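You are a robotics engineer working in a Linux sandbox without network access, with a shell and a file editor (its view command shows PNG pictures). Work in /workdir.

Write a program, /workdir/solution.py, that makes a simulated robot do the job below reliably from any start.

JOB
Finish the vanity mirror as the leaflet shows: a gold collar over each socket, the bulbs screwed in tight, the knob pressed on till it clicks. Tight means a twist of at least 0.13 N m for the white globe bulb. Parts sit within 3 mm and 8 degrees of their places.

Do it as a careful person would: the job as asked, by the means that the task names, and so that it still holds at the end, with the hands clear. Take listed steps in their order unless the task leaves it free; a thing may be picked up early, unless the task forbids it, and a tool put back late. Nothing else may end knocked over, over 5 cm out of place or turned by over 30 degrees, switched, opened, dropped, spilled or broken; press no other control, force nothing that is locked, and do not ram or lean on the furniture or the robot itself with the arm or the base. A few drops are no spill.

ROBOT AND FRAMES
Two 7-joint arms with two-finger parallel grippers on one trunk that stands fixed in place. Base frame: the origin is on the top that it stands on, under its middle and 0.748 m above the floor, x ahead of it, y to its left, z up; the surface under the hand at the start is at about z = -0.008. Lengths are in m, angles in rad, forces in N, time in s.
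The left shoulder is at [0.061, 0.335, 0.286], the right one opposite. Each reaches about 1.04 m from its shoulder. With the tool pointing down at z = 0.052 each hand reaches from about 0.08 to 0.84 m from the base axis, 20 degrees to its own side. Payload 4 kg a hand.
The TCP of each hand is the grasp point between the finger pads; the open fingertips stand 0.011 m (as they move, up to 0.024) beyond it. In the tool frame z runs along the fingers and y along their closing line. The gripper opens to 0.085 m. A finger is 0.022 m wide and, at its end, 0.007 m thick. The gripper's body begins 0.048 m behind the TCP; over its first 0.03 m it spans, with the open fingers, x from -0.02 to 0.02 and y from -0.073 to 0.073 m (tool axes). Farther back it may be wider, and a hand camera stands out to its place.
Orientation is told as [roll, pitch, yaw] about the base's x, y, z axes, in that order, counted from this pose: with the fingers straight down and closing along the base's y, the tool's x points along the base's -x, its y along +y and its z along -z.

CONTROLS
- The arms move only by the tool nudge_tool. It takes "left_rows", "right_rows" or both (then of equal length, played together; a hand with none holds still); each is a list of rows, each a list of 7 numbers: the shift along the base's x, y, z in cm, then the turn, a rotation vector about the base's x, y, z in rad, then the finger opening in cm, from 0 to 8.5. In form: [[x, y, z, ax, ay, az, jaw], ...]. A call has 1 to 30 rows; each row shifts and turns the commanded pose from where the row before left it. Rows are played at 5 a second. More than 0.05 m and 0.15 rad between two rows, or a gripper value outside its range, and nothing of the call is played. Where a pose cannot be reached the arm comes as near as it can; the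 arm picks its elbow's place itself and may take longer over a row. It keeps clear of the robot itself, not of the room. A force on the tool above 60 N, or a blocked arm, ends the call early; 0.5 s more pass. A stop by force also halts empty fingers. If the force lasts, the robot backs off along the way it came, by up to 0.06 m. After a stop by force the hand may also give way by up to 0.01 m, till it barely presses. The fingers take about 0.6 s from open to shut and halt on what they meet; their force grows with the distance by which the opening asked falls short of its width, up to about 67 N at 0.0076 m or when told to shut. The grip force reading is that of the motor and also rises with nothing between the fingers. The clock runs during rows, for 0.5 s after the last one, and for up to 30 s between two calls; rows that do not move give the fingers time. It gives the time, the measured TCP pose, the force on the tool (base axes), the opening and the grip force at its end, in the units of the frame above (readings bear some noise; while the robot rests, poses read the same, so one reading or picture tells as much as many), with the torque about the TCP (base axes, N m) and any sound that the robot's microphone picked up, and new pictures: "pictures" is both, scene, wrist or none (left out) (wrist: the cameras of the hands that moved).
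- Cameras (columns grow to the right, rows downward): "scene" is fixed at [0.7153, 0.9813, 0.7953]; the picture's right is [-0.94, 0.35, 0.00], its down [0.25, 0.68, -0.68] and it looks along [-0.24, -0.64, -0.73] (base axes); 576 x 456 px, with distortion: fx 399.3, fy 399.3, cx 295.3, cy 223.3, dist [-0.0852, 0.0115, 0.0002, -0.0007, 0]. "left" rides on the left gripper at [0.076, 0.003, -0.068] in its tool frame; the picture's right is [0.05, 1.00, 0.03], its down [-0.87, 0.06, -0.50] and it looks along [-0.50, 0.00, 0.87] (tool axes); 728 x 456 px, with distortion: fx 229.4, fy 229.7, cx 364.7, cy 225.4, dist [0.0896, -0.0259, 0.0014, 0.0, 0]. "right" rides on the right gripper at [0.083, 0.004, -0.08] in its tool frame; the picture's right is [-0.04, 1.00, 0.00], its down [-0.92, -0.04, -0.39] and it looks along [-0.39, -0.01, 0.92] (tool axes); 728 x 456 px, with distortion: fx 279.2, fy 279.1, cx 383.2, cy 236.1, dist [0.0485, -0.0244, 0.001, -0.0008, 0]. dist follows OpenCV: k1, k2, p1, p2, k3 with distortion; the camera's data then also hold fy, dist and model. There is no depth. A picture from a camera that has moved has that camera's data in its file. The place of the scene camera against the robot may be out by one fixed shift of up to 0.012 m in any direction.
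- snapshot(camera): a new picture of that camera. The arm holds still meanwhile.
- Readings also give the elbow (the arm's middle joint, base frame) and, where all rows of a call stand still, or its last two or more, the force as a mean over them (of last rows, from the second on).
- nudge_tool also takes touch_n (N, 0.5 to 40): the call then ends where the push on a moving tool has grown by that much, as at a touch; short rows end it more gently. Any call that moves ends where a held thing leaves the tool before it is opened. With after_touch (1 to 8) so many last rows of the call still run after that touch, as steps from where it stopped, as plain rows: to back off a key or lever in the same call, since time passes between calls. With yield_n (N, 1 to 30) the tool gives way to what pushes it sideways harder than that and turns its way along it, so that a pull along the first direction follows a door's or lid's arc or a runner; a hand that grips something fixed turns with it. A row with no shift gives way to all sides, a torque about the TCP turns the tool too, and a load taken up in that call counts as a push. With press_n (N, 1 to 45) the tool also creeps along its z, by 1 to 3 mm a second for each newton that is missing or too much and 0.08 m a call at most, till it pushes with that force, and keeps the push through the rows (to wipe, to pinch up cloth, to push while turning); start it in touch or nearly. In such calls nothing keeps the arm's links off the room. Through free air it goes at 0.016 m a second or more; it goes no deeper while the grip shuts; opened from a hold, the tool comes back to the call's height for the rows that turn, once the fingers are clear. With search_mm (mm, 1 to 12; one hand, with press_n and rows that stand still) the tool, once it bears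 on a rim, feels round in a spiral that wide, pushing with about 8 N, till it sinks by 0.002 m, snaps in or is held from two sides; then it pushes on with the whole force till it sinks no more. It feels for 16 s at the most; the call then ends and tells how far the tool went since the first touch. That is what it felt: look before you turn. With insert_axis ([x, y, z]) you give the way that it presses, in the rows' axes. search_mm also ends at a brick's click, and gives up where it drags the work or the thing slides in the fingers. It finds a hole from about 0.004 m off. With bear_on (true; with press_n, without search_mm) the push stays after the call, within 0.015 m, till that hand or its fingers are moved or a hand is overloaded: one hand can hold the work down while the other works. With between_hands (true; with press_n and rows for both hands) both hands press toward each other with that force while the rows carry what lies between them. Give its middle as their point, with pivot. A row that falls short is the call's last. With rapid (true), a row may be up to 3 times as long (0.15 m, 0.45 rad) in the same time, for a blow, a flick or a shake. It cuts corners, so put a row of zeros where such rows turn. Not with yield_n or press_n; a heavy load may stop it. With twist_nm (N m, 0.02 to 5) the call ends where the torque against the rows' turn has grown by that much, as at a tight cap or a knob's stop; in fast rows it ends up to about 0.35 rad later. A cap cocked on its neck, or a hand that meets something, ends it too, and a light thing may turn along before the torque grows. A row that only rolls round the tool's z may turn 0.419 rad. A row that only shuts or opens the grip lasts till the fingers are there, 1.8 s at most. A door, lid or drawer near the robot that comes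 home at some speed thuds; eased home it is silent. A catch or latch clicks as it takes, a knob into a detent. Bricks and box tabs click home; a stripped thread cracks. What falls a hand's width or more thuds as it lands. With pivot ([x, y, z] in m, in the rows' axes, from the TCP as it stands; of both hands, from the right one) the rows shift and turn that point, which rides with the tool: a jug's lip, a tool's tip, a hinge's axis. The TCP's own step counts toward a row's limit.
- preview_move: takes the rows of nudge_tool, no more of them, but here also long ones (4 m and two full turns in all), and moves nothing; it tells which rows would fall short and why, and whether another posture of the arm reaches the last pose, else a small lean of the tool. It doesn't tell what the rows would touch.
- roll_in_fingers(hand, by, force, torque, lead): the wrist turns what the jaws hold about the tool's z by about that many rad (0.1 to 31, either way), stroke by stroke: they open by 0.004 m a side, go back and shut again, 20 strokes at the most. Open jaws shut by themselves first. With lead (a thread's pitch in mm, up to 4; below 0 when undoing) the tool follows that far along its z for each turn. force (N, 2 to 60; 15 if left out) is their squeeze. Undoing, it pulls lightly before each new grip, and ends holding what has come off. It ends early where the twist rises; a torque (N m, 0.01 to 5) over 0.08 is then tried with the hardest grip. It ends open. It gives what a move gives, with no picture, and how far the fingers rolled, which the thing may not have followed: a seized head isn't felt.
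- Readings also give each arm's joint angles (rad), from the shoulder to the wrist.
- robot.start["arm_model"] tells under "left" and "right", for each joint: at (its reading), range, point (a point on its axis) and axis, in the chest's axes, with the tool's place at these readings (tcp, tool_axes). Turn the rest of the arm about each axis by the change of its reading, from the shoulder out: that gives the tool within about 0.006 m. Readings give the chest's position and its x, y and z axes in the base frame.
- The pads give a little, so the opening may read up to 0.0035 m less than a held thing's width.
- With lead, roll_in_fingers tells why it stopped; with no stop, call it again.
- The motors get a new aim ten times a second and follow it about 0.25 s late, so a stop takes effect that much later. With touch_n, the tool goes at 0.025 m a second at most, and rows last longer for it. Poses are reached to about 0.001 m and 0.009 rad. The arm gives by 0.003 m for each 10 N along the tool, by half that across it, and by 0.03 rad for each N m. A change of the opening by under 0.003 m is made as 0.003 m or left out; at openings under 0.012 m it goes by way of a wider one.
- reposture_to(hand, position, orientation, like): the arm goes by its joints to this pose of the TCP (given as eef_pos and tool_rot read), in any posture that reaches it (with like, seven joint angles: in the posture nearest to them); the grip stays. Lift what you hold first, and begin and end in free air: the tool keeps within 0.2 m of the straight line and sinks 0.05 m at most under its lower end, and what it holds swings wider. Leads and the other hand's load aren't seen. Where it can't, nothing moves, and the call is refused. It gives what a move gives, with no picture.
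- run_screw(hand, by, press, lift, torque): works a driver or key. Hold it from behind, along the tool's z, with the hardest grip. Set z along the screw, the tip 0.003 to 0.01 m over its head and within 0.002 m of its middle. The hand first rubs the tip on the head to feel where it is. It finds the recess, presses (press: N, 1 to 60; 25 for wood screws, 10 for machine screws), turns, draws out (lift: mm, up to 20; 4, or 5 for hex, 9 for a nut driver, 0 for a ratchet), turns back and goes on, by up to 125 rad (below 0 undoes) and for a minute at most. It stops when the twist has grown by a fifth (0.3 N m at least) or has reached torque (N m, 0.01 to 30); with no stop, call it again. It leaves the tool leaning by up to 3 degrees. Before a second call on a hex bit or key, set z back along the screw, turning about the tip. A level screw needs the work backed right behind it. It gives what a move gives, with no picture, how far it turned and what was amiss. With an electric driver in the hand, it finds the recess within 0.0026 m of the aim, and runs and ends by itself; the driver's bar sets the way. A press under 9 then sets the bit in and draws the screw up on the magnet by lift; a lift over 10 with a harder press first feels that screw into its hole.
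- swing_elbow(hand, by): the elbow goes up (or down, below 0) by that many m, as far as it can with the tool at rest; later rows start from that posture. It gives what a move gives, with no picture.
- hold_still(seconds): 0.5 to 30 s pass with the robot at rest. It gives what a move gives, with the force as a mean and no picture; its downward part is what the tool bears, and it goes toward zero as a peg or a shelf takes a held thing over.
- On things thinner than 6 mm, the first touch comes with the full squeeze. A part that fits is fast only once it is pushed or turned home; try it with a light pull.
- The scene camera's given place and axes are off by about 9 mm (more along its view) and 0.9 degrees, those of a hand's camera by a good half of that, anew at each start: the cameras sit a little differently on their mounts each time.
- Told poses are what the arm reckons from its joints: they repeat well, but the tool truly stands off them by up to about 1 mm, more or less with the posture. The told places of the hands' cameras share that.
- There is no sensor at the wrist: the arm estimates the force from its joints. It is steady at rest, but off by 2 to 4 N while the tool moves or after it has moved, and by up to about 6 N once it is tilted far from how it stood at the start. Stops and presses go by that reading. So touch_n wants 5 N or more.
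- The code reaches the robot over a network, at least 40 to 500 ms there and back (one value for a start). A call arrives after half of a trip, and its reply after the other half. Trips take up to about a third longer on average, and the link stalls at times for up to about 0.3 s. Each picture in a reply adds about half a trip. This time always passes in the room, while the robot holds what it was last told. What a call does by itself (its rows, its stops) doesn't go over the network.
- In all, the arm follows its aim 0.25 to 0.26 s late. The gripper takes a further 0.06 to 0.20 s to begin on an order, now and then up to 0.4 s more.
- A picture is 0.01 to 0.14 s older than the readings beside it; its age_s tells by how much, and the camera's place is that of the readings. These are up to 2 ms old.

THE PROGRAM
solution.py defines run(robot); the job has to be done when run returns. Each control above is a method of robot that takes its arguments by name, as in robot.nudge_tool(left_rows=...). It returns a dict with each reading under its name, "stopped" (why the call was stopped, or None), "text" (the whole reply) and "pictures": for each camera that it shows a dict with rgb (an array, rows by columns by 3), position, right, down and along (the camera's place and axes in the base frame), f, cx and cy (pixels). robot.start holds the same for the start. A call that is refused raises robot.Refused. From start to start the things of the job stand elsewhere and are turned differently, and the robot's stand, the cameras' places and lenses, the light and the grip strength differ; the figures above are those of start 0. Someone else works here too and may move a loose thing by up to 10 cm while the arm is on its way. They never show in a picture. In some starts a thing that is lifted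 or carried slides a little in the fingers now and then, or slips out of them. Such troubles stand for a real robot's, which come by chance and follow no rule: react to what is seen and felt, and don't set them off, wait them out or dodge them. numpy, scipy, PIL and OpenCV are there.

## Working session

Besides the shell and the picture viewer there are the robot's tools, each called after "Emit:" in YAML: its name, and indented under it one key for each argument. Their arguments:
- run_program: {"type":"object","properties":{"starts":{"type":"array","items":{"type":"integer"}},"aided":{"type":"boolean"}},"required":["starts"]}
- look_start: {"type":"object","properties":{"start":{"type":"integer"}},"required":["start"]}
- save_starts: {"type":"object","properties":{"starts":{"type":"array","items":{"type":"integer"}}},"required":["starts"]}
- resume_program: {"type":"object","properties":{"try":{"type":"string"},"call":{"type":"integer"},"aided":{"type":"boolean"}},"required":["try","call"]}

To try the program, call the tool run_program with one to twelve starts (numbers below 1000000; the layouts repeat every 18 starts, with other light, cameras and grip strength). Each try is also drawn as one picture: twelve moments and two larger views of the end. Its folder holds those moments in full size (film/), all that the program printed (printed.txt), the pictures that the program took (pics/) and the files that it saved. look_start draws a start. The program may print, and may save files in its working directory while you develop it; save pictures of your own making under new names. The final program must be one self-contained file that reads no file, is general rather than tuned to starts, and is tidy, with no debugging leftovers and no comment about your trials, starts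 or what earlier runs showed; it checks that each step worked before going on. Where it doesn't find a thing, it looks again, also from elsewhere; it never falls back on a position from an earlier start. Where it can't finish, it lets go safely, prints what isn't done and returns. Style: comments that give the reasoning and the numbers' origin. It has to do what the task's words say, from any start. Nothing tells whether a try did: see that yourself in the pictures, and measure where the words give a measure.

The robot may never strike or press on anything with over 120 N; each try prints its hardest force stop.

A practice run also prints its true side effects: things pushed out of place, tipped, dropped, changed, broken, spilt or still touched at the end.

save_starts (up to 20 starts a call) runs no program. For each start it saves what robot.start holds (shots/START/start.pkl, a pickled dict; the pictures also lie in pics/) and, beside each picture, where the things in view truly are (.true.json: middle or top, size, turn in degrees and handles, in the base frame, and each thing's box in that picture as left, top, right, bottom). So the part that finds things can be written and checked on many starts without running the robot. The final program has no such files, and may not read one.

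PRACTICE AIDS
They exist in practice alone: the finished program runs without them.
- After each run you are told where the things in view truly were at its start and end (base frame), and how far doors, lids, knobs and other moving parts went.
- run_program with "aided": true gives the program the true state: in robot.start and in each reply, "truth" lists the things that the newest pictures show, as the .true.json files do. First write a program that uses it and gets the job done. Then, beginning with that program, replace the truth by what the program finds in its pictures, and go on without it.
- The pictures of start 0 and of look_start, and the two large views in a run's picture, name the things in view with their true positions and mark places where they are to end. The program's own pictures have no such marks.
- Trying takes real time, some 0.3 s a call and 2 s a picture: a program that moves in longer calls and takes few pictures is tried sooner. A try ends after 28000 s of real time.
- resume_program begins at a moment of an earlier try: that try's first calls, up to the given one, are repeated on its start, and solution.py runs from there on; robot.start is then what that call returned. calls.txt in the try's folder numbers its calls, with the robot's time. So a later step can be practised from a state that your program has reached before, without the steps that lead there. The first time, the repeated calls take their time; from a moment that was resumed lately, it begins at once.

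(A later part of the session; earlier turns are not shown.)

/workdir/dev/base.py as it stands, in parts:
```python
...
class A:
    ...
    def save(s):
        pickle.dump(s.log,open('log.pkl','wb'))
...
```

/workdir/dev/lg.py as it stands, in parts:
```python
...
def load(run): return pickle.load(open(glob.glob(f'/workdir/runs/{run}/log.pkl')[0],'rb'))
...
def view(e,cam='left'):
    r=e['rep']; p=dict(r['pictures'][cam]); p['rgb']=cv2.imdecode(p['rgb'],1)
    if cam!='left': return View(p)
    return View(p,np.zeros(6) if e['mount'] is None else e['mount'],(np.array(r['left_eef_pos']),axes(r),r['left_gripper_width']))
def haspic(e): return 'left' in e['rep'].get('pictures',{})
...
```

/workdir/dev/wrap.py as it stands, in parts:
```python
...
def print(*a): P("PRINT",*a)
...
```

```bash
cd /workdir; cat src/p3.py
```

```text
def clearance(pose, points, obstacles):
    """The least gap between points of the hand and obstacles: posts of x, y, top, radius."""
    points = pose.carrying(points)[:, None]
    return np.maximum(apart(points, obstacles) - obstacles[:, 3],
                      points[..., 2] - obstacles[:, 2]).min(initial=1.0)


def posts(tops, radius):
    tops = np.reshape(tops, (-1, 3))
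    return np.c_[tops, np.full(len(tops), radius)]


# ---------------------------------------------------------------------------------- the job

YAWS = np.radians(np.arange(-400, 60, 5))
LEANS = np.linspace(-0.45, 0.45, 19)
PADS = 10 * MM * UP                     # their middle, in the tool's axes
PRESS = 24
PRESENT = 0.52          # share of an outline: a part bears out 0.62 and more, bare ground 0.44


class Missing(Setback):
    """A part is nowhere to be seen, so starting over is of no use."""


class Job:
    def __init__(self, robot):
        self.robot = robot
        self.arm = Arm(robot)
        self.mirror = None
        self.camera = (self.arm.view().eye - self.arm.tcp) @ self.arm.axes      # tool's axes
        self.loose = {COLLAR: [], KNOB: [], BULB: []}       # where parts were last seen
        self.balked = []                                    # where picking up has failed
        self.seated = set()                                 # (shape, socket) that are on
        self.done = set()                                   # those that are also fast and checked
        self.upset = False                                  # whether the last step went wrong
        self.origin = None                                  # the pose that took the held part
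        self.hang = 0.03                                    # how far things stand under the TCP
        self.turned = np.zeros(6)                           # how far each bulb is screwed in
        self.threads = []                                   # the same, of those that are tight

    # What is where

    def seat(self, shape, socket):
        """Where the middle of a part belongs."""
        if shape is KNOB:
            return self.mirror.point(SHAFT, NUT_TOP + KNOB.half_height)
        if shape is COLLAR:
            return self.mirror.point(SOCKETS[socket], FACE + COLLAR.half_height)
        sunk = self.turned[socket] / (2 * np.pi) * PITCH
        return self.mirror.point(SOCKETS[socket], max(GLOBE_LOOSE - sunk, GLOBE_TIGHT))

    def obstacles(self, more=(), but=None):
        """The mirror and all known parts as posts, leaving out what stands at but."""
        scale = self.mirror.scale
        parts = [(shape, place) for shape, places in self.loose.items() for place in places]
        parts += [(shape, self.seat(shape, socket)) for shape, socket in self.seated] + list(more)
        things = [posts(place + shape.half_height * scale * UP, shape.radius * scale)
                  for shape, place in parts if but is None or apart(place, but) > 15 * MM]
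        face = np.mgrid[-120:121:15, -110:111:13.75].reshape(2, -1).T * MM
        return np.vstack(things + [posts(self.mirror.point(face, FACE), 11 * MM * scale),
                                   posts(self.mirror.point(SOCKETS, SOCKET_TOP), 11 * MM * scale)])

    def hand_points(self, opening):
        """The corners of fingers, links and camera that would touch first, in the tool's axes."""
        tip, pad = fingertip(opening), opening / 2
        fingers = [[x * half, side * (pad + out), tip - back]
                   for half, out, back in np.array([[11, -1, 0], [11, 2, 0], [11, 5, 0], [11, 7, 0],
                                                    [13, 15, 19], [18, 28, 42]]) * MM
                   for x in np.linspace(-1, 1, 7) for side in (-1, 1)]
        return np.vstack([fingers, grid(self.camera + 0.02 * UP, 0.03, 0.015).reshape(-1, 3)])

    # Getting about

    def choose(self, poses, lift=0.0, opening=None, obstacles=None, side=np.zeros(3)):
        """The best reachable pose and the room that it leaves round the hand.

        Up to 5 mm, room counts most; then little lean, the camera on the given side and a
        short turn.  The costs are in units of room.
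        """
        def cost(pose):
            return MM * (8 * abs(pose.lean) + 3 * heading(pose.yaw) @ side
                         + 0.3 * abs(pose.yaw - self.arm.aim.yaw))

        enough = 5 * MM
        best, best_score, best_room = None, -np.inf, 0.0
        for pose in sorted(poses, key=cost):
            if enough - cost(pose) <= best_score:
                break
            if pose.reachable() and pose.shifted(lift * UP).reachable():
                room = enough
                if obstacles is not None:
                    room = min(room, clearance(pose, self.hand_points(opening), obstacles))
                if room - cost(pose) > best_score:
                    best, best_score, best_room = pose, room - cost(pose), room
        if best is None:
            raise Setback("out of reach")
        return best, best_room

    def travel(self, goal, look=False):
        """Goes to a pose by way of a height at which fingers and load pass over everything."""
        safe = self.obstacles()[:, 2].max() + 12 * MM + self.hang if self.mirror else 0.0
        corners = [pose.at_height(safe) for pose in (self.arm.aim, goal) if pose.tcp[2] < safe]
        self.arm.move(*(pose.within_reach() for pose in corners), goal, look=look)
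        self.arm.take_stock()

    def look_at(self, place, distance, yaws=YAWS, leans=LEANS):
        """A view with place in the middle of what the fingers leave free of the picture."""
        point = self.camera + distance * unit(np.array([-0.15, 0, 1]))
        poses = [Pose.putting(point, place, yaw, lean) for yaw in yaws for lean in leans]
        if not any(pose.reachable() for pose in poses):
            poses = [pose.within_reach() for pose in poses]
        self.travel(self.choose(poses)[0], look=True)
        return self.arm.view()

    def overviews(self, place):
        """Three views that show the table 0.4 m all round, from above the leaflet's top."""
        return [self.look_at(place, 0.4, [bearing(place) - turn]) for turn in (1.1, 3.1, 5.1)]

    # Finding the mirror

    def first_views(self):
        yield self.arm.view()
        yield View(self.robot.snapshot(camera="scene")["pictures"]["scene"])
        for angle in (0.3, 1.0, -0.3):
            yield from self.overviews(SHOULDER * [1, 1, 0] + 0.48 * heading(angle))

    def find_mirror(self):
        middle = np.array([*SHOULDER[:2], TABLE_GUESS]) + 0.4 * heading(0.0)
        for view in self.first_views():
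            guess, score = spot_mirror(view, middle, 0.6, 1.0)
            if score > 0.12 and self.measure_mirror(guess.point((0, 0), 0)):
                return
        raise Setback("the mirror was not found")

    def measure_mirror(self, middle):
        """Calibrates on the mirror that seems to lie at middle, and notes the parts round it."""
        views = self.overviews(middle + FACE * UP)
        guess, score, view = max(((*spot_mirror(view, middle, 0.35), view) for view in views),
                                 key=lambda spotted: spotted[1])
        if score < 0.12:
            return False
        guess, _ = fit_frame(view, guess, 16 * MM, 0.1)
        face = guess.point((0, 0), SOCKET_TOP)
        for turn, lean in ((4.4, 0.45), (4.4, 0), (2.8, 0), (2.8, 0.45), (1.2, 0.45), (1.2, 0)):
            views.append(self.look_at(face, 0.22, [bearing(face) - turn], LEANS[LEANS >= lean]))
        result = calibrate(views, guess)
        if result is None:
            return False
        self.mirror, self.arm.mount = result
        self.camera = (self.arm.view().eye - self.arm.tcp) @ self.arm.axes
        self.loose = self.parts_in(views[:3], face, 0.46)
        return True

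    def track_mirror(self, view):
        """Follows the mirror, which slides at a touch; gives the sockets that the view shows."""
        mirror, share = fit_frame(view, self.mirror, 8 * MM)
        if share < 0.3:
            mirror = self.mirror
        found = {}
        for socket, xy in enumerate(SOCKETS):
            marks = [] if (BULB, socket) in self.seated else [(BORE, BORE_TOP)]
            # The contact in a bore may gleam and spoil its outline; the collar then stands in.
            if marks and (COLLAR, socket) in self.seated:
                marks.append((COLLAR, FACE + COLLAR.half_height))
            for shape, height in marks:
                place = find_near(view, shape, mirror.scale, mirror.point(xy, height), 6 * MM)
                if place is not None:
                    found[socket] = place * [1, 1, 0]
                    break
        if found:
            seen, xy = np.array(list(found.values())), SOCKETS[list(found)]
            a, b = mirror.point(xy, 0) - mirror.point(xy.mean(0), 0), seen - seen.mean(0)
            turn = np.arctan2(np.cross(a, b)[:, 2].sum(), (a * b).sum() + 1e-9)
            mirror = mirror.turned(turn, xy.mean(0))
            mirror = mirror.shifted(seen.mean(0) - mirror.point(xy.mean(0), 0))
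        self.mirror = mirror
        return found

    def survey(self, offset=np.zeros(3)):
        """Finds the mirror and the loose parts anew, from above its middle or beside that."""
        middle, yaws = self.mirror.point((0, 0), 0), self.mirror.yaw + np.arange(-0.8, 0.81, 0.05)
        views = self.overviews(middle + offset + FACE * UP)
        fits = [(*fit_frame(view, guess, 12 * MM), view) for view in views for guess in
                (self.mirror, spot_mirror(view, middle, 0.3, self.mirror.scale, yaws)[0])]
        mirror, share, view = max(fits, key=lambda fit: fit[1])
        if share > 0.6:
            self.mirror = mirror
            self.track_mirror(view)
        self.loose = self.parts_in(views, middle + offset, 0.46)
        return views

    # Finding parts

    def resting_places(self, shape, middle, half):
        """A grid of the places round middle where such a part could lie."""
        places = grid(middle, half, 2 * MM)
        ground = np.where(self.mirror.covers(places), FACE, TRAY_FLOOR)
        height = GLOBE_IN_TRAY if shape is BULB else ground + shape.half_height
        places[..., 2] = self.mirror.level(height)
        return places

    def parts_in(self, views, middle, radius):
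        """The loose parts round middle, the clearest of each shape first.

        Most of the views that cover a place have to agree.  That rules out the leaflet's
        drawings and the hand's dark reflection, which seem to lie elsewhere in each.
        """
        scale, parts = self.mirror.scale, {}
        for shape in self.loose:
            places = self.resting_places(shape, middle, radius)
            found = sorted((pair for view in views
                            for pair in find_shapes(view, shape, scale, places)),
                           key=lambda pair: -pair[0])
            taken, parts[shape] = [self.seat(*part) for part in self.seated], []
            for _, place in found:
                votes = sum(apart(place, other) < shape.radius for _, other in found)
                covering = sum(np.isfinite(likeness(view, shape, scale, place[None])[0])
                               for view in views)
                if 2 * votes > covering and all(apart(place, other) > 1.5 * shape.radius
                                                for other in parts[shape] + taken):
                    parts[shape].append(place)
        return parts

    def next_part(self, shape):
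        """The clearest loose part not yet failed on; if none is known, looks from five places."""
        for offset in (np.zeros(3), *0.18 * ring(4)):
            if not self.loose[shape]:
                self.survey(offset)
        if not self.loose[shape]:
            raise Missing(f"no loose {shape.name} is in sight")
        return min(self.loose[shape],
                   key=lambda place: sum(apart(place, other) < 0.02 for other in self.balked))

    # Picking up

    def plan_grasp(self, shape, place, obstacles, shallow=False):
        """A pose that holds the part, and the room that the open fingers have there."""
        opening, half = self.arm.opening, shape.half_height * self.mirror.scale
        poses = []
        for lean in LEANS:
            if shape is BULB:
                point, height = PADS, 0.0
            else:
                # The fingertips go down till their lower corner is 2 mm over the ground.
                point, height = fingertip(opening) * UP, (2 + 11 * abs(np.sin(lean))) * MM - half
            if shallow:
                height = half - 5 * MM
            poses += [Pose.putting(point, place + height * UP, yaw, lean) for yaw in YAWS]
        return self.choose(poses, 0.06, opening, obstacles)

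    def inspect(self, shape, expected):
        """Looks at a part from above; gives the view, its place, its neighbours and the rims."""
        view = self.look_at(expected, 0.2)
        around = self.parts_in([view], expected, 0.13)
        place = min(around[shape], key=lambda other: apart(other, expected), default=None)
        if place is None or apart(place, expected) > 15 * MM:
            raise Setback(f"the {shape.name} is not where it was seen")
        parts = [(other, spot) for other, spots in around.items() for spot in spots]
        obstacles = self.obstacles(parts, but=place)
        scale, middle = self.mirror.scale, np.r_[place[:2], self.mirror.level(TRAY_RIM)]
        rims = [] if shape is BULB else find_rims(view, middle, shape.radius * scale, parts, scale)
        # A post of 1 m radius is as good as a straight wall.
        walls = posts([middle + (distance + 1) * direction for direction, distance in rims], 1.0)
        return view, place, obstacles[apart(obstacles, place) < 0.15], walls

    def confirm(self, shape, place, above):
        """The part's place by a last look from just over it: it may have been moved meanwhile.

        With the view from above, that also tells if it lies higher or lower than in its tray.
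        """
        near, scale = self.arm.view(), self.mirror.scale
        found, _ = fit_shape([above, near], shape, scale, place, 3 * MM, 5 * MM)
        # Two views agree to about 1 mm; the smaller their angle, the less that says of height.
        angle = np.linalg.norm(unit(place - above.eye) - unit(place - near.eye))
        start = found if abs(found[2] - place[2]) * angle > 1.2 * MM else place
        found, share = fit_shape([near], shape, scale, start, 3 * MM)
        if share < PRESENT or apart(found, place) > 3 * MM:
            raise Setback(f"the {shape.name} is not where it was seen")
        return found

    def pick(self, shape):
        """Grips a loose part of this shape; gives its place in the tool's axes."""
        arm, width = self.arm, 2 * shape.radius * self.mirror.scale
        expected = self.next_part(shape)
        self.balked.append(expected)
        above, place, neighbours, walls = self.inspect(shape, expected)
        arm.opening = width + (10 * MM if shape is BULB else 7 * MM)
        grasp, room = self.plan_grasp(shape, place, np.vstack([neighbours, walls]))
        cornered = room < -1.5 * MM and len(walls) > 0
        if cornered:
            grasp, _ = self.plan_grasp(shape, place, neighbours, shallow=True)
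        self.travel(grasp.shifted((shape.half_height + 22 * MM) * UP), look=True)
        found = self.confirm(shape, place, above)
        grasp = grasp.shifted(found - place)
        if arm.move(grasp.at_height(arm.aim.tcp[2] - 5 * MM), grasp, step=3 * MM, touch_n=6):
            if arm.tcp[2] > grasp.tcp[2] + 3 * MM:
                raise Setback(f"the fingers met something beside the {shape.name}")
            arm.move(arm.aim.shifted(MM * UP))
        arm.grip(width - 8 * MM)
        if abs(arm.width - width + MM) > 2.5 * MM:
            raise Setback(f"the fingers did not close on the {shape.name}")
        if cornered:
            # Above the rims the fingers get only the part's top, too little to carry it by.
            away = unit((place - walls[:, :3].mean(0)) * [1, 1, 0])
            arm.move(arm.aim.shifted(14 * MM * away + MM * UP).within_reach(), step=3 * MM)
            raise Setback(f"the {shape.name} had to be drawn out of a corner first")
        self.balked.pop()
        self.loose[shape] = [other for other in self.loose[shape] if other is not expected]
        self.origin = arm.aim
        return (found - arm.tcp) @ arm.axes * [1, 0, 1]

    # Putting on

    def line_up(self, shape, socket, held, entry):
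        """Looks past the held part at its seat; gives the pose that would put it there."""
        arm = self.arm
        arm.move(arm.aim.shifted(25 * MM * UP), step=8 * MM)
        for aside in (0, 0.015, -0.015):
            seat = self.seat(shape, socket)
            # With the camera over the mirror, the picture shows the glass and other sockets too.
            # A bulb is viewed along its row instead, where its thread stands out against pink.
            side = unit((self.mirror.point((0, 0), 0) - seat) * [1, 1, 0])
            if shape is BULB:
                side = heading(self.mirror.yaw + np.pi / 2) * (1 if SOCKETS[socket, 1] > 0 else -1)
            pose, _ = self.choose([Pose.putting(held, seat, yaw, self.origin.lean)
                                   for yaw in YAWS],
                                  0.06, arm.width + 8 * MM, self.obstacles(but=seat), side)
            back = pose.axes @ [-5 * MM, aside, -45 * MM]
            self.travel(pose.shifted(entry * UP + back).within_reach(), look=True)
            if not arm.holding:
                raise Setback(f"the {shape.name} slipped out of the fingers")
            view = arm.view()
            found = self.track_mirror(view)
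            if socket in found or len(found) >= (2 if shape is KNOB else 4):
                seat, shift, tilt = self.seat(shape, socket), np.zeros(3), 0.0
                seat[:2] = found.get(socket, seat)[:2]
                if shape is BULB:
                    shift, tilt = find_slide(view, self.mirror.scale, arm.tcp + arm.axes @ held,
                                             pose.yaw)
                return Pose.putting(held + shift @ arm.axes, seat, pose.yaw, pose.lean, -tilt)
            self.survey()
        raise Setback(f"the seat of the {shape.name} is not in sight")

    def feel_in(self, shape, pose, entry):
        """Lowers the held part by touch; where it lands on the rim, tries ever wider round it."""
        arm = self.arm
        # About how far off each part may be and still be guided in by its chamfer.
        stride = {COLLAR: 1.2 * MM, KNOB: 0.8 * MM, BULB: 2.2 * MM}[shape]
        offsets = [np.zeros(3), *np.vstack([n * stride * ring(6 * n) for n in (1, 2, 3, 4)])]
        # Under a collar's seat the fingertips would meet the mirror.
        beyond = (0.5 if shape is COLLAR else 3) * MM
        rim, short, lowest = 0.0, entry + 5 * MM, (np.inf, None)
        while offsets:
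            offset = offsets.pop(0)
            arm.move(pose.shifted(offset + (max(entry, short) + 3 * MM) * UP), step=15 * MM)
            arm.move(pose.shifted(offset - beyond * UP), step=1.5 * MM, touch_n=6)
            short = arm.tcp[2] - pose.tcp[2]
            # It is in if it got to its seat, or well below where the rim was felt.  If it has
            # left the fingers, it may be in as well; the check that follows will tell.
            if short < max(3.2 * MM, rim - 0.7 * entry) or not arm.holding:
                return short
            rim = min(max(rim, short), entry + 6 * MM)
            if short < lowest[0]:
                lowest = (short, offset)
            if lowest[0] < rim - 0.7 * entry:           # an earlier spot was right after all
                offsets.insert(0, lowest[1])
                lowest = (np.inf, None)
        raise Setback(f"the {shape.name} does not go on")

    def put_on(self, shape, socket, held):
        """Carries the held part to its seat and leaves it there."""
        foot = self.mirror.scale * (STEM if shape is BULB else shape.half_height)
        self.hang = held[2] + foot
        # How far above its seat the part first meets the socket or shaft.
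        entry = (self.mirror.level(SHAFT_TOP if shape is KNOB else SOCKET_TOP) + foot
                 - self.seat(shape, socket)[2])
        self.feel_in(shape, self.line_up(shape, socket, held, entry), entry)
        self.let_go()
        self.seated.add((shape, socket))

    def let_go(self):
        self.arm.grip(self.arm.width + 9 * MM)
        self.origin, self.hang = None, 0.03

    def check_seated(self, shape, socket):
        """Gives the part's place; where shadow or gleam leave doubt, looks from elsewhere."""
        arm = self.arm
        for turn in (None, 1.2, 3.1, 5.0):
            seat = self.seat(shape, socket)
            if turn is None and np.linalg.norm(arm.tcp - seat) < 0.04:
                arm.move(arm.aim.shifted(0.05 * UP).within_reach(), look=True)
            else:
                self.look_at(seat, 0.2, YAWS if turn is None else [bearing(seat) - turn])
            view = arm.view()
            self.track_mirror(view)
            seat = self.seat(shape, socket)
            place, share = fit_shape([view], shape, self.mirror.scale, seat)
            self.note(share, apart(place, seat))
            if share > PRESENT and apart(place, seat) < 2.5 * MM:
                return place
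        if shape is BULB and self.turned[socket] > 0:
            return seat                 # its thread holds it; the fingers will tell if not
        self.seated.discard((shape, socket))
        raise Setback(f"the {shape.name} does not sit right")

    def note(self, *a): pass

    def press_knob(self):
        arm = self.arm
        top = self.seat(KNOB, None) + KNOB.half_height * self.mirror.scale * UP
        pose, _ = self.choose([Pose.putting(fingertip(0) * UP, top, yaw) for yaw in YAWS])
        arm.grip(0.0)
        self.travel(pose.shifted(15 * MM * UP))
        arm.move(pose.shifted(-2 * MM * UP), step=1.5 * MM, touch_n=6)
        while not arm.snaps and arm.push < 48 and arm.tcp[2] > pose.tcp[2] - 8 * MM:
            arm.move(arm.aim.shifted(-2 * MM * UP), step=MM)
        arm.move(pose.shifted(15 * MM * UP), step=10 * MM)
        if not arm.snaps:
            raise Setback("the knob did not click")

    # Screwing in

    def bear_down(self):
        """Presses on the held bulb; arm and pads give 1 mm for 2 to 3 N."""
        for _ in range(4):
            missing = PRESS - self.arm.push
            if missing < 4:
                return
            self.arm.move(self.arm.aim.shifted(-missing / 2.6 * MM * UP), step=3 * MM)
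        raise Setback("the bulb gives way")

    def ease_off(self):
        self.arm.move(self.arm.aim.at_height(self.arm.tcp[2]), step=3 * MM)
        self.arm.grip(self.arm.width + 11 * MM)

    def regrip(self, socket, yaw):
        """Turns the open hand back to yaw and takes the bulb again, with the hardest grip."""
        self.arm.move(replace(self.arm.aim, yaw=yaw), turn=0.4)
        self.arm.grip(0.0)
        if abs(self.arm.width - 2 * BULB.radius * self.mirror.scale) > 4 * MM:
            self.turned[socket] = 0.0
            raise Setback("the fingers did not close on the bulb")

    def turn_in(self, socket, angle, rate, **options):
        """Turns the held bulb clockwise, following its thread down; True if that was stopped."""
        self.bear_down()
        aim = self.arm.aim
        sink = angle / (2 * np.pi) * PITCH * self.mirror.scale
        stopped = self.arm.move(replace(aim, yaw=aim.yaw - angle).shifted(-sink * UP), turn=rate,
                                **options)
        self.turned[socket] += aim.yaw - self.arm.aim.yaw
        return stopped

    def mirror_followed(self, socket, most):
        """Whether the last picture shows the mirror turned along with the bulb, by up to most."""
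        view, before = self.arm.view(), self.mirror
        mirror, share = max((fit_frame(view, before.turned(-angle, SOCKETS[socket]), 5 * MM)
                             for angle in np.arange(0, most + 0.04, 0.04)), key=lambda fit: fit[1])
        if share > 0.22 and before.yaw - mirror.yaw > 0.03:
            self.mirror = mirror
            self.turned[socket] -= before.yaw - mirror.yaw
        return self.mirror is not before

    def tighten(self, socket):
        for step in range(7):
            self.turn_in(socket, 0.01, 0.015, look=step == 6)
            if self.arm.twist > 0.45:
                return True
        return self.mirror_followed(socket, 0.08)

    def run_down(self, socket, yaw):
        """Turns quickly, in long strokes, as far as the bulb is sure to run free.

        The kits' threads are 2.5 to 3.5 turns long, and alike to 0.05 rad within one kit.
        """
        free = min(self.threads, default=15.0) - 0.6
        while self.turned[socket] < free - 0.1:
            self.regrip(socket, yaw)
            if self.turn_in(socket, min(4.8, free - self.turned[socket]), 0.4, twist_nm=0.45):
                free = 0.0
            self.ease_off()

    def creep_home(self, socket, yaw):
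        """Turns slowly, a quarter radian between pictures, till the bulb is tight."""
        # Each stroke of 1.5 rad sweeps the camera over the glass.
        inward = unit((self.mirror.point((0, 0), 0) - self.seat(BULB, socket)) * [1, 1, 0])
        watching = max(yaw - np.arange(0, 3.3, 0.1), key=lambda y: -heading(y - 0.75) @ inward)
        for _ in range(8):
            self.regrip(socket, watching)
            for _ in range(6):
                stopped = self.turn_in(socket, 0.25, 0.02, twist_nm=0.3, look=True)
                if (self.mirror_followed(socket, 0.25) or stopped) and self.tighten(socket):
                    self.ease_off()
                    return
            self.ease_off()
        raise Setback("the bulb does not get tight")

    def back_out(self, socket, yaw):
        """Undoes a bulb that has jammed, so that it can settle straight again."""
        while self.turned[socket] > -0.5:
            self.regrip(socket, yaw - 2.4)
            self.turn_in(socket, -2.4, 0.2)
            self.ease_off()
        self.turned[socket] = 0.0

    def screw_in(self, socket, globe):
        arm = self.arm
        # The strokes start just short of the last joint's stop.
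        pose = Pose.putting(PADS, globe, bearing(globe) - 0.7)
        arm.opening = 2 * BULB.radius * self.mirror.scale + 10 * MM
        self.travel(pose.shifted(0.05 * UP))
        arm.move(pose, step=4 * MM, touch_n=8)
        self.run_down(socket, pose.yaw)
        self.creep_home(socket, pose.yaw)
        if self.turned[socket] < 2 * np.pi:
            self.back_out(socket, pose.yaw)
            raise Setback("the bulb jammed in its first turn")
        self.threads.append(self.turned[socket])
        arm.move(arm.aim.shifted(0.05 * UP), look=True)
        self.track_mirror(arm.view())
        return self.turned[socket]

    # The whole

    def fit(self, shape, socket):
        """Does what is left to do of one step."""
        if (shape, socket) not in self.seated:
            self.put_on(shape, socket, self.pick(shape))
        place = self.check_seated(shape, socket)
        if shape is KNOB:
            self.press_knob()
        elif shape is BULB:
            self.screw_in(socket, place)

    def put_back(self):
        """Empties the hand; a part that it still carries goes back to where it was."""
        arm = self.arm
        if arm.holding and self.origin is not None:
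            self.travel(self.origin.shifted(25 * MM * UP))
            arm.move(self.origin, step=3 * MM, touch_n=6)
        if arm.holding or self.origin is not None:
            self.let_go()

    def attempt(self, shape, socket):
        """Tries a step up to five times; True if it is done."""
        self.done.discard((shape, socket))
        for _ in range(5):
            try:
                if self.upset:
                    self.put_back()
                    self.survey()
                self.upset = False
                self.fit(shape, socket)
                self.done.add((shape, socket))
                return True
            except (Setback, self.robot.Refused) as setback:
                print(f"Setback: {setback}.")
                self.upset = True
                if isinstance(setback, Missing):
                    break
        return False

    def finish(self):
        self.find_mirror()
        for socket in range(6):
            self.attempt(COLLAR, socket)
        self.attempt(KNOB, None)
        for socket in range(6):
            # No collar goes over a bulb, so each is checked once more before its bulb goes in.
            if self.attempt(COLLAR, socket):
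                self.attempt(BULB, socket)

    def withdraw(self):
        """Leaves the hand empty and well above the work."""
        self.put_back()
        self.travel(self.arm.aim.at_height(max(self.arm.aim.tcp[2], 0.3)).within_reach())

    def report(self):
        wanted = ((COLLAR, 6, "collars are not on"), (KNOB, 1, "knob is not pressed on"),
                  (BULB, 6, "bulbs are not screwed in tight"))
        for shape, count, fault in wanted:
            missing = count - sum(other is shape for other, _ in self.done)
            if missing:
                print(f"Not done: {missing} of {count} {fault}.")


def run(robot):
    job = Job(robot)
    for stage in (job.finish, job.withdraw):
        try:
            stage()
        except (Setback, robot.Refused) as setback:
            print(f"Gave up: {setback}.")
    job.report()
```

```bash
cd /workdir/dev; cat wrap.py; cat sm.py; cat ../mk.sh; python3 sm.py 022
```

```text
# ======================= dev wrapper (not part of the final program)
import pickle, traceback, functools, time as _time
np.set_printoptions(precision=4, suppress=True, linewidth=220)
_f=open('dbg.txt','w'); _log=[]; _stack=[]; _J=[None]
import builtins
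def P(*a): builtins.print(len(_log),*a,file=_f,flush=True)
def print(*a): P("PRINT",*a)
class _Robot:
    def __init__(s,r): s._r=r; s.start=r.start; s.Refused=r.Refused; s.truth=r.start.get('truth'); s.last=r.start; s.keep('start',{},r.start)
    def keep(s,name,k,rep):
        j=_J[0]; d={x:v for x,v in rep.items() if x not in('text','arm_model') and not x.startswith(('right','chest'))}
        _log.append(dict(name=name,args=k,rep=d,stack=list(_stack),mirror=None if j is None or j.mirror is None else tuple(vars(j.mirror).values()),mount=None if j is None else j.arm.mount))
    def __getattr__(s,name):
        def call(**k):
            rep=getattr(s._r,name)(**k); s.keep(name,k,rep)
            if rep.get('pictures') and rep.get('truth'): s.truth=rep['truth']
            if name=='nudge_tool':
                s.last=rep
                if rep['stopped'] or 'heard' in rep or any('reach' in x for x in rep): P('   !',_stack[-1:],rep['stopped'],rep.get('heard'),[x for x in rep if 'reach' in x],rep['left_force'],rep['left_ft_torque'][2])
            return rep
        return call
def _short(v):
    if isinstance(v,Shape): return v.name
    if isinstance(v,(View,)): return 'V'
    if isinstance(v,list) and v and isinstance(v[0],Pose): return '..'
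    if isinstance(v,(list,tuple)): return [_short(x) for x in v][:4]
    if isinstance(v,np.ndarray): return str(np.round(v*1e3,1)) if v.size<7 else 'arr'
    if isinstance(v,dict): return list(v)
    if isinstance(v,Pose): return '%s y%.2f l%.2f r%.2f'%(np.round(v.tcp*1e3,1),v.yaw,v.lean,v.roll)
    if isinstance(v,float): return float('%.4g'%v)
    return v if isinstance(v,(int,str,type(None))) else type(v).__name__
def _trace(cls,name,show=True):
    f=getattr(cls,name,None)
    if f is None: return
    @functools.wraps(f)
    def g(self,*a,**k):
        _J[0]=self; _stack.append(name)
        try:
            r=f(self,*a,**k)
            if show and 'look_at' not in _stack: P(' '*len(_stack)+name,*[_short(x) for x in a],'->',_short(r),'t=%.0f'%self.arm.reply['time_s'])
            return r
        except Setback as e:
            if not getattr(e,'told',0): P('SETBACK',_stack,e); e.told=1
            raise
        finally: _stack.pop()
    setattr(cls,name,g)
for _n in [n for n,v in vars(Job).items() if callable(v) and n[0]!='_' and n not in 'seat obstacles hand_points resting_places overviews first_views'.split()]:
    _trace(Job,_n,_n not in('travel','look_at','parts_in','track_mirror','bear_down','ease_off','regrip','turn_in','fit','recover','attempt','run_down','creep_home'))
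_run=run
def run(robot):
    try: _run(_Robot(robot))
    except Exception: P(traceback.format_exc()); raise
    finally:
        P('cpu',_time.process_time())
        for e in _log:
            for c,p in list(e['rep'].get('pictures',{}).items()):
                e['rep']['pictures']={**e['rep']['pictures'],c:{**p,'rgb':cv2.imencode('.png',p['rgb'])[1]}}
        pickle.dump(_log,open('log.pkl','wb'))

# dev only: true tilt just before a part is let go, and a verdict at the end
_lg=Job.let_go
def _let_go(self):
    if _stack[-1:]==['put_on'] and self.robot.truth and self.arm.width/self.mirror.scale>.0368:
        self.robot.snapshot(camera='left'); T=[t for t in self.robot.truth if 'globe' in t['name']]
        if T: t=min(T,key=lambda t:apart(t['centre'],self.arm.tcp)); P('TILT',t['tilt'])
    return _lg(self)
Job.let_go=_let_go
_rp=Job.report
def _report(self):
    _rp(self)
    if not self.robot.truth or not self.mirror: return
    self.look_at(self.mirror.point((0,0),FACE),.4); T=self.robot.truth; m=[t for t in T if 'pink vanity' in t['name']][0]
    k=m['size'][0]/.26; M=Mirror(*m['centre'][:2],m['foot_top_z'][0],np.radians(m['yaw']),k); bad=[]
    for nm,S in (('bulb collar',M.point(SOCKETS,.036)),('globe',M.point(SOCKETS,.061)),('knob',[M.point(SHAFT,.0385)])):
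        C=np.array([t['centre'] for t in T if nm in t['name']]).reshape(-1,3)
        for n,s in enumerate(S):
            if not ((apart(C,s)<.004)&(abs(C[:,2]-s[2])<.002)).any(): bad.append((nm,n))
    P('VERDICT',bad or 'ok')
Job.report=_report
# compact summary of runs
import re,sys,glob
for pat in sys.argv[1:]:
  for d in sorted(glob.glob(f'/workdir/runs/{pat}*')):
    run=d.split('/')[-1]; txt=open(d+'/dbg.txt').read()
    print('==',run,*re.findall('VERDICT (.*)',txt),'| threads',*re.findall(r'screw_in \d .* -> ([\d.]+)',txt),'| snapF',*re.findall(r'snap \[\] \[.*, ([\d.-]+)\]',txt),'| cpu',*re.findall(r'cpu (\d+)',txt))
    for l in txt.splitlines():
        if 'SETBACK' in l or 'Error' in l or re.search('mirror_followed.*True|thud|crack|reach|Not done|Gave up|left the tool',l): print('  ',re.sub(r"stopped in row (\d+) \(left hand\):|'finish', 'attempt', ('fit', )?",'',l)[:150])
    out=[];i0=0;roll=0
    for l in txt.splitlines():
        m=re.match(r'(\d+) +line_up .* r([\d.-]+)',l)
        if m: i0=int(m[1]); roll=float(m[2])
        m=re.match(r'(\d+) +feel_in (\w).* -> ([\d.e-]+)',l)
        if m:
            n=(int(m[1])-i0)//2; s=float(m[3])*1e3
            if n>1 or abs(s)>2 or abs(roll)>.03: out.append(f'{i0}{m[2]}{s:.1f}'+(f'x{n}' if n>1 else '')+(f'r{roll*57.3:.0f}' if abs(roll)>.03 else ''))
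        m=re.match(r'(\d+) TILT (\d+)',l)
        if m and int(m[2])>1: out.append(f'{m[1]}TILT{m[2]}')
    print('  ',*out)
#!/bin/bash
# mk.sh final | dev [extra files]
cd /workdir
cat src/p1.py src/p2.py src/p3.py > src/sol.py
if [ "$1" = final ]; then cp src/sol.py solution.py; else shift; cat src/sol.py dev/wrap.py "$@" > solution.py; fi
python3 -c "import ast;ast.parse(open('solution.py').read())" && wc -l src/sol.py
== 022_start124 ok | threads 16.18 16.19 16.14 16.18 16.17 16.15 | snapF 15.9 | cpu 16
   76k0.3x6
== 022_start125 ok | threads 20.83 20.82 20.79 20.82 20.83 20.81 | snapF 36.2 | cpu 22
   32 SETBACK ['pick', 'confirm'] the collar is not where it was seen
   52c-0.3x5
== 022_start126 ok | threads 19.39 19.12 19.11 19.11 19.13 19.11 | snapF 18.2 | cpu 18
   77k1.5x3
== 022_start127 ok | threads 17.81 17.82 17.82 17.81 17.81 17.83 | snapF 23.3 | cpu 17
   394b-2.1
== 022_start128 ok | threads 19.28 19.23 19.23 19.25 19.25 19.26 | snapF 12.4 | cpu 27
   52 SETBACK ['pick', 'confirm'] the collar is not where it was seen
   81k0.9x2
== 022_start129 ok | threads 16.97 17.0 16.98 16.99 16.99 16.95 | snapF 30.0 | cpu 27
   13 SETBACK ['pick'] the fingers met something beside the collar
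   59 SETBACK ['pick'] the fingers met something beside the collar
  
== 022_start130 ok | threads 15.6 15.62 15.66 15.62 15.63 15.59 | snapF 30.6 | cpu 17
   76k1.0x2
== 022_start131 ok | threads 18.39 18.37 18.38 18.37 18.38 18.39 | snapF 29.5 | cpu 17
  
== 022_start132 ok | threads 22.08 22.07 22.09 22.08 22.35 22.06 | snapF 25.0 | cpu 19
   76k1.3x6 347b2.5 460b1.9r3
== 022_start133 ok | threads 15.62 15.61 15.62 15.61 15.62 15.6 | snapF 22.6 | cpu 47
   332 SETBACK ['pick', 'inspect'] the bulb is not where it was seen
   402 SETBACK ['pick', 'inspect', 'look_at', 'travel'] the arm was stopped on its way
   56c-0.6x5
```

```bash
cd /workdir; ls runs/022_start133; grep -n -i -B6 -A6 "60 N" runs/022_start133/dbg.txt | cut -c1-220 | head -60; cat dev/lg.py; cat dev/c3.py; cat dev/a2.py
```

```text
calls.txt
dbg.txt
film
film.png
log.pkl
pics
printed.txt
solution.py
import sys; sys.path[:0]=['/workdir/dev','/workdir/src']
import pickle, glob, warnings
from sol import *
from mont import mont
np.set_printoptions(precision=1,suppress=True,linewidth=220)
NAMES={COLLAR:'gold bulb collar',KNOB:'black dimmer knob',BULB:'white globe bulb'}
def load(run): return pickle.load(open(glob.glob(f'/workdir/runs/{run}/log.pkl')[0],'rb'))
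def axes(r): return Rotation.from_euler('xyz',r['left_tool_rot']).as_matrix()@np.diag([-1.,1,-1])
def view(e,cam='left'):
    r=e['rep']; p=dict(r['pictures'][cam]); p['rgb']=cv2.imdecode(p['rgb'],1)
    if cam!='left': return View(p)
    return View(p,np.zeros(6) if e['mount'] is None else e['mount'],(np.array(r['left_eef_pos']),axes(r),r['left_gripper_width']))
def haspic(e): return 'left' in e['rep'].get('pictures',{})
def things(e,name): return [t for t in e['rep'].get('truth',[]) if name in t['name']]
def near(e,name,p=None):
    T=things(e,name); p=e['rep']['left_eef_pos'] if p is None else p
    return min(T,key=lambda t:apart(t['centre'],p)) if T else None
def line(i,e):
    r=e['rep']
    if 'left_eef_pos' not in r: return f"{i} {e['name']}"
    return f"{i} {e['stack'][-1] if e['stack'] else ''} {np.array(r['left_eef_pos'])*1e3} y{r['left_tool_rot'][2]:.3f} F{np.array(r['left_force'])} T{r['left_ft_torque'][2]:.2f} w{r['left_gripper_width']*1e3:.1f} g{r['left_gripper_force']:.0f} {'STOP' if r['stopped'] else ''} {r.get('heard','')}"
def crop(v,X,half,size=300):
    u=v.pixels(np.array(X,float)); h=int(half/np.linalg.norm(X-v.eye)*v.picture['f'])
    im=cv2.resize(cv2.getRectSubPix(v.picture['rgb'],(2*h,2*h),tuple(map(float,u))),(size,size),interpolation=cv2.INTER_CUBIC)
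    return im,lambda P:(v.pixels(np.array(P,float))-u)*size/(2*h)+size/2-.5
def dots(im,uv,c=(255,0,0)):
    for q in np.reshape(uv,(-1,2)):
        if np.isfinite(q).all(): cv2.circle(im,tuple(np.int32(q.round())),1,c,-1)
def job(L,i):
    e=L[i]; j=Job.__new__(Job); j.mirror=Mirror(*e['mirror']); v=view(e); j.camera=(v.eye-v.hand[0])@v.hand[1]
    j.loose={COLLAR:[],KNOB:[],BULB:[]}; j.seated=set(); j.arm=Arm.__new__(Arm); j.arm.aim=Pose(v.hand[0],-2.5); return j
from lg import *
# c3.py RUN:a-b:name  -> truth of things that moved between pictures a..b
for a in sys.argv[1:]:
    run,rg,nm=a.split(':'); L=load(run); i0,i1=map(int,rg.split('-')); print('==',a); ref=None
    for i in range(i0,i1+1):
        e=L[i]; s=line(i,e)
        if haspic(e):
            t=near(e,nm); s+=' | %s t%s'%(np.array(t['centre'])*1e3,t['tilt']) if t else ''
        print(s)
from lg import *
import sys
L=load(sys.argv[1])
for r in sys.argv[2:]:
  a,b=map(int,r.split('-'))
  for i in range(a,b+1):
    e=L[i]; t=things(e,'pink') if haspic(e) else []
    print(line(i,e),[(x['centre'][:2],x['yaw']) for x in t])
```

```bash
cd /workdir; cat runs/022_start133/printed.txt | head; awk '$1>=328 && $1<=345 || $1>=398 && $1<=416' runs/022_start133/dbg.txt | cut -c1-200; cd dev; python3 c3.py 022_start133:396-410:globe
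```

```text
328      note 1.0 0.0007498 -> None t=812
328     check_seated collar 4 -> [496.2 415.5  24.9] t=812
331       survey [0. 0. 0.] -> ['V', 'V', 'V'] t=826
331      next_part bulb -> [1004.6  134.2   36.2] t=826
332 SETBACK ['finish', 'attempt', 'fit', 'pick', 'inspect'] the bulb is not where it was seen
332 PRINT Setback: the bulb is not where it was seen.
332    put_back -> None t=833
336    survey -> ['V', 'V', 'V'] t=850
336      next_part bulb -> [336.6 296.8  36.2] t=850
337      inspect bulb [336.6 296.8  36.2] -> ['V', '[336.  297.2  36.2]', '[]', '[]'] t=857
337       choose .. 0.06 0.04825 [] -> ['[336.  297.2  46.2] y-4.80 l0.00 r0.00', 0.005] t=857
337      plan_grasp bulb [336.  297.2  36.2] [] -> ['[336.  297.2  46.2] y-4.80 l0.00 r0.00', 0.005] t=857
338      confirm bulb [336.  297.2  36.2] V -> [335.5 297.4  36.2] t=860
340     pick bulb -> [ 0.2  0.  10.7] t=866
341       choose .. 0.06 0.0447 arr [-812.7  582.7   -0. ] -> ['[496.8 414.7  77.5] y-0.70 l0.00 r0.00', 0.005] t=867
343      line_up bulb 4 [ 0.2  0.  10.7] 0.007066 -> [497.3 414.8  77.3] y-0.70 l0.00 r0.01 t=876
345    ! ['feel_in'] stopped in row 14 (left hand): the force on the tool changed by as much as was asked; the commanded pose now lies on the row's line, as far along as the tool got None [] [2.6, -0.
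345      feel_in bulb [497.3 414.8  77.3] y-0.70 l0.00 r0.01 0.007066 -> -0.0008271 t=882
401       survey [180.   0.   0.] -> ['V', 'V', 'V'] t=1020
401      next_part bulb -> [923.6  30.3  36.2] t=1020
402    ! ['travel'] stopped in row 15 (left hand): the force on the tool passed its limit at 81 N (the readings are from after the stop); the commanded pose is now the measured one None [] [-0.3, 2.4,
402 SETBACK ['finish', 'attempt', 'fit', 'pick', 'inspect', 'look_at', 'travel'] the arm was stopped on its way
402 PRINT Setback: the arm was stopped on its way.
402    put_back -> None t=1026
405    survey -> ['V', 'V', 'V'] t=1042
409       survey [0. 0. 0.] -> ['V', 'V', 'V'] t=1062
413       survey [180.   0.   0.] -> ['V', 'V', 'V'] t=1082
== 022_start133:396-410:globe
396 travel [551.9 518.5 332.8] y1.504 F[ 2.  -1.2 -0.3] T-0.01 w48.4 g0   | [610. 571.  48.] t0
397 travel [690.8 547.4 327. ] y-0.862 F[ 1.6  0.1 -1.4] T-0.12 w48.4 g0  
398 travel [690.7 547.  327.2] y-0.866 F[ 1.7 -0.1 -1.4] T-0.11 w48.4 g0   | [675. 525.  48.] t0
399 travel [680.  475.3 330.1] y-2.862 F[ 1.4 -0.7 -0.2] T0.02 w48.4 g0   | [675. 525.  48.] t0
400 travel [717.5 410.6 324.2] y1.424 F[ 1.1 -0.5 -0.7] T-0.05 w48.4 g0   | [675. 525.  48.] t0
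401 travel [788.  157.  168.3] y2.372 F[-0.3  2.4  3.7] T-0.07 w51.2 g1 STOP  | [463. 217.  25.] t0
402 travel [572.5 477.7 332.1] y-0.789 F[ 1.6 -0.8 -0.7] T0.03 w48.4 g0   | [498. 416.  48.] t0
403 travel [530.9 482.1 332.1] y-2.782 F[ 2.   0.3 -0.2] T0.03 w48.4 g0   | [498. 416.  48.] t0
404 travel [551.7 518.4 331.7] y1.496 F[ 1.6 -0.4 -0.2] T0.04 w48.4 g0   | [610. 571.  48.] t0
405 travel [571.6 477.1 332.3] y-0.780 F[ 1.1 -0.7 -0.8] T-0.12 w48.4 g0  
406 travel [571.6 477.2 332.3] y-0.784 F[ 1.1 -0.6 -0.8] T-0.10 w48.4 g0   | [498. 416.  48.] t0
407 travel [530.4 482.1 332.3] y-2.784 F[ 1.4 -0.2  0.2] T-0.02 w48.4 g0   | [498. 416.  48.] t0
408 travel [550.8 519.6 331.6] y1.499 F[ 2.3  0.4 -0.2] T-0.08 w48.4 g0   | [610. 571.  48.] t0
409 travel [690.3 548.2 326. ] y-0.859 F[1.3 0.2 0.7] T-0.05 w48.4 g0  
410 travel [690.1 548.3 326.3] y-0.862 F[ 1.2 -0.1  0.9] T-0.04 w48.4 g0   | [675. 525.  48.] t0
```

View /workdir/runs/022_start133/film.png

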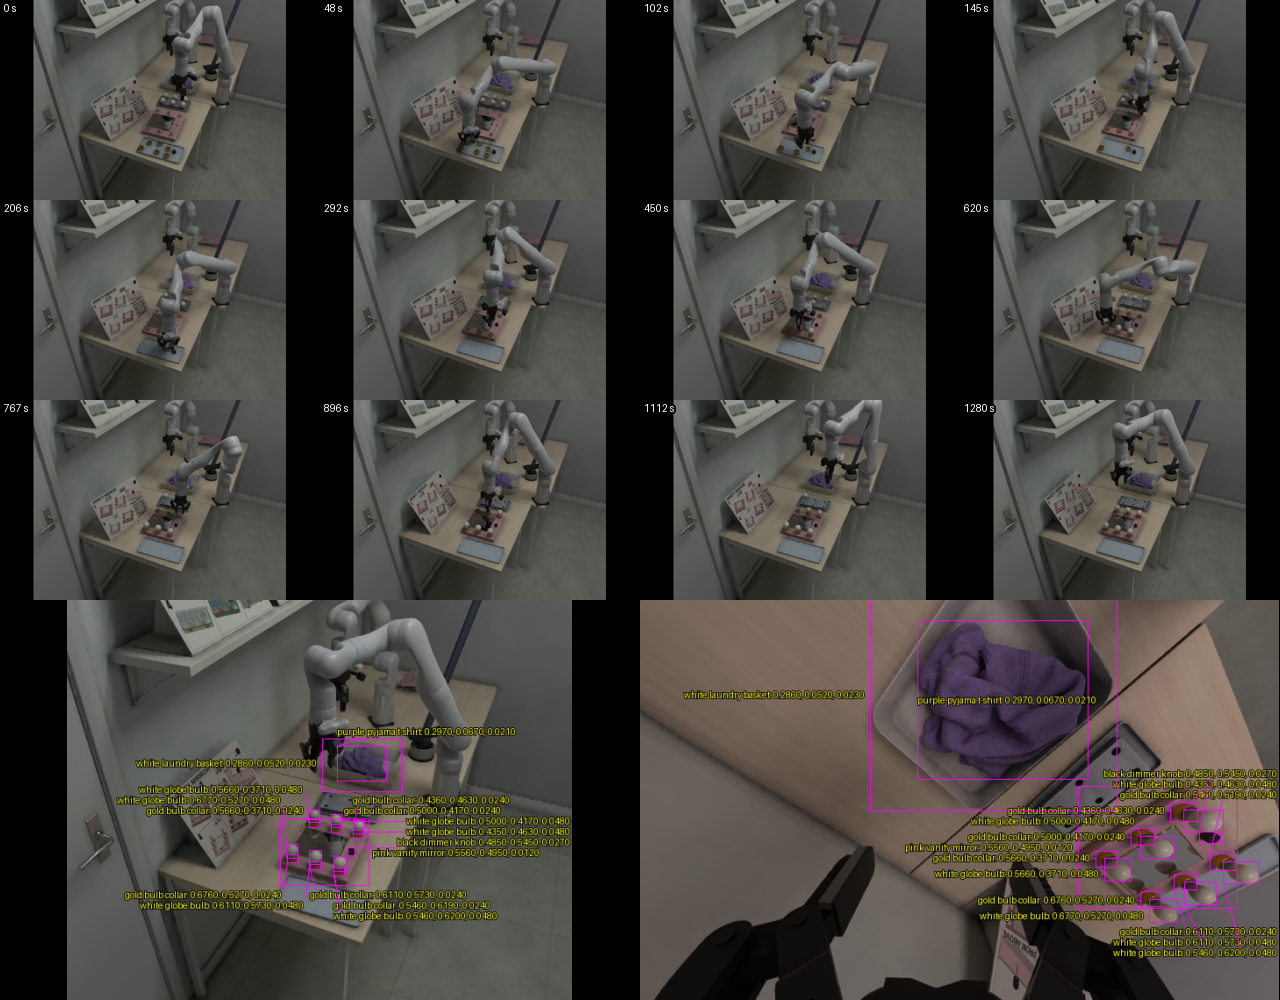

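```bash
cd /workdir; grep -E "next_part bulb|survey|SETBACK" runs/022_start133/dbg.txt | cut -c1-150; cat dev/d3.py; cat dev/mont.py; cd dev; cat > f1.py <<'E'
from lg import *
L=load('022_start133')
ims=[view(L[i]).picture['rgb'] for i in (394,395,396,398,399,400) if haspic(L[i])]
print(len(ims))
from PIL import Image
rows=[np.hstack(ims[i:i+2]) for i in range(0,len(ims)-1,2)]
Image.fromarray(np.vstack(rows)).save('/workdir/v/f1.png')
E
python3 f1.py
```

```text
99      next_part bulb -> [496.8 268.9  36.2] t=272
154      next_part bulb -> [369.4 349.6  36.2] t=405
215      next_part bulb -> [432.9 309.6  36.2] t=547
277      next_part bulb -> [400.1 257.   36.2] t=695
331       survey [0. 0. 0.] -> ['V', 'V', 'V'] t=826
331      next_part bulb -> [1004.6  134.2   36.2] t=826
332 SETBACK ['finish', 'attempt', 'fit', 'pick', 'inspect'] the bulb is not where it was seen
336    survey -> ['V', 'V', 'V'] t=850
336      next_part bulb -> [336.6 296.8  36.2] t=850
397       survey [0. 0. 0.] -> ['V', 'V', 'V'] t=999
401       survey [180.   0.   0.] -> ['V', 'V', 'V'] t=1020
401      next_part bulb -> [923.6  30.3  36.2] t=1020
402 SETBACK ['finish', 'attempt', 'fit', 'pick', 'inspect', 'look_at', 'travel'] the arm was stopped on its way
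405    survey -> ['V', 'V', 'V'] t=1042
409       survey [0. 0. 0.] -> ['V', 'V', 'V'] t=1062
413       survey [180.   0.   0.] -> ['V', 'V', 'V'] t=1082
417       survey [  0. 180.   0.] -> ['V', 'V', 'V'] t=1103
421       survey [-180.    0.    0.] -> ['V', 'V', 'V'] t=1122
424       survey [  -0. -180.    0.] -> ['V', 'V', 'V'] t=1141
424      next_part bulb -> [463.1 216.4  36.2] t=1141
# vision regression: calibration, first survey, inspect views, rims
from lg import *
R=[];bad=0;tot=0
for d in sorted(glob.glob(f'/workdir/runs/{sys.argv[1]}*')):
    run=d.split('/')[-1]; L=load(run); P=[i for i,e in enumerate(L) if haspic(e)]
    I=[i for i in P if 'measure_mirror' in L[i]['stack']][-9:]; V=[view(L[i]) for i in I]; m0=Mirror(*L[I[-1]+1]['mirror'])
    g,sc,v=max(((*spot_mirror(v,np.r_[m0.x,m0.y,TABLE_GUESS],.35),v) for v in V[:3]),key=lambda s:s[1]); g,_=fit_frame(v,g,16*MM,.1)
    r=calibrate(V,g)
    if r is None: print(run,'NO CAL'); continue
    m=r[0]; j=job(L,I[-1]+1); j.turned=np.zeros(6); parts=j.parts_in(V[:3],m.point((0,0),0),.46)
    s=f"{run} d{np.abs(m.point(SOCKETS,0)-m0.point(SOCKETS,0)).max()*1e3:.1f} {[len(p) for p in parts.values()]} frame {max(fit_frame(v,m,12*MM)[1] for v in V[:3]):.2f}"
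    for a,b in zip(P,P[1:]):
        if 'inspect' in L[a]['stack'] and L[b]['stack'][-2:]==['pick','travel']:
            j=job(L,a); j.turned=np.zeros(6); m=j.mirror; e=L[b]; tcp=np.array(e['rep']['left_eef_pos'])
            sh,t=min(((sh,near(L[a],nm,tcp)) for sh,nm in NAMES.items() if near(L[a],nm)),key=lambda x:apart(x[1]['centre'],tcp)); p=np.array(t['centre'])
            if t['tilt']: continue
            j.look_at=lambda *x:view(L[a]); j.arm.opening=2*sh.radius*m.scale+7*MM; tot+=1
            try: v,pl,nb,walls=j.inspect(sh,p)
            except Setback: s+=f' MISS {a}{sh.name}'; continue
            tr=[t for f in L[a:b+3] for t in things(f,'collar tray')]
            if sh is BULB or not tr: continue
            tr=tr[0]; g,room=j.plan_grasp(sh,pl,np.vstack([nb,walls])); y=np.radians(tr['yaw']); c=np.r_[tr['centre'][:2],tr['foot_top_z'][1]]
            tw=posts([c+heading(y+q*np.pi/2)*(1+tr['size'][q%2]/2-2*MM) for q in range(4)],1.); true=clearance(g,j.hand_points(j.arm.opening),tw)
            if min(room,true)<1*MM: s+=f' [{a} room {room*1e3:.1f} true {true*1e3:.1f}]'
    print(s,flush=True)
import sys
from PIL import Image, ImageDraw
import numpy as np
def mont(ims,cols,out,gain=1.0,labels=None):
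    ims=[Image.fromarray(i) if isinstance(i,np.ndarray) else i for i in ims]
    w=max(i.width for i in ims);h=max(i.height for i in ims)
    W=Image.new('RGB',(w*cols,h*((len(ims)+cols-1)//cols)))
    for k,i in enumerate(ims):
        i=i.convert('RGB').point(lambda v:min(255,int(v*gain)))
        if labels: ImageDraw.Draw(i).text((3,3),str(labels[k]),fill=(255,255,0))
        W.paste(i,(w*(k%cols),h*(k//cols)))
    W.save(out)
if __name__=='__main__':
    mont([Image.open(f) for f in sys.argv[4:]],int(sys.argv[2]),sys.argv[1],float(sys.argv[3]),[f.split('/')[-1] for f in sys.argv[4:]])
6
```

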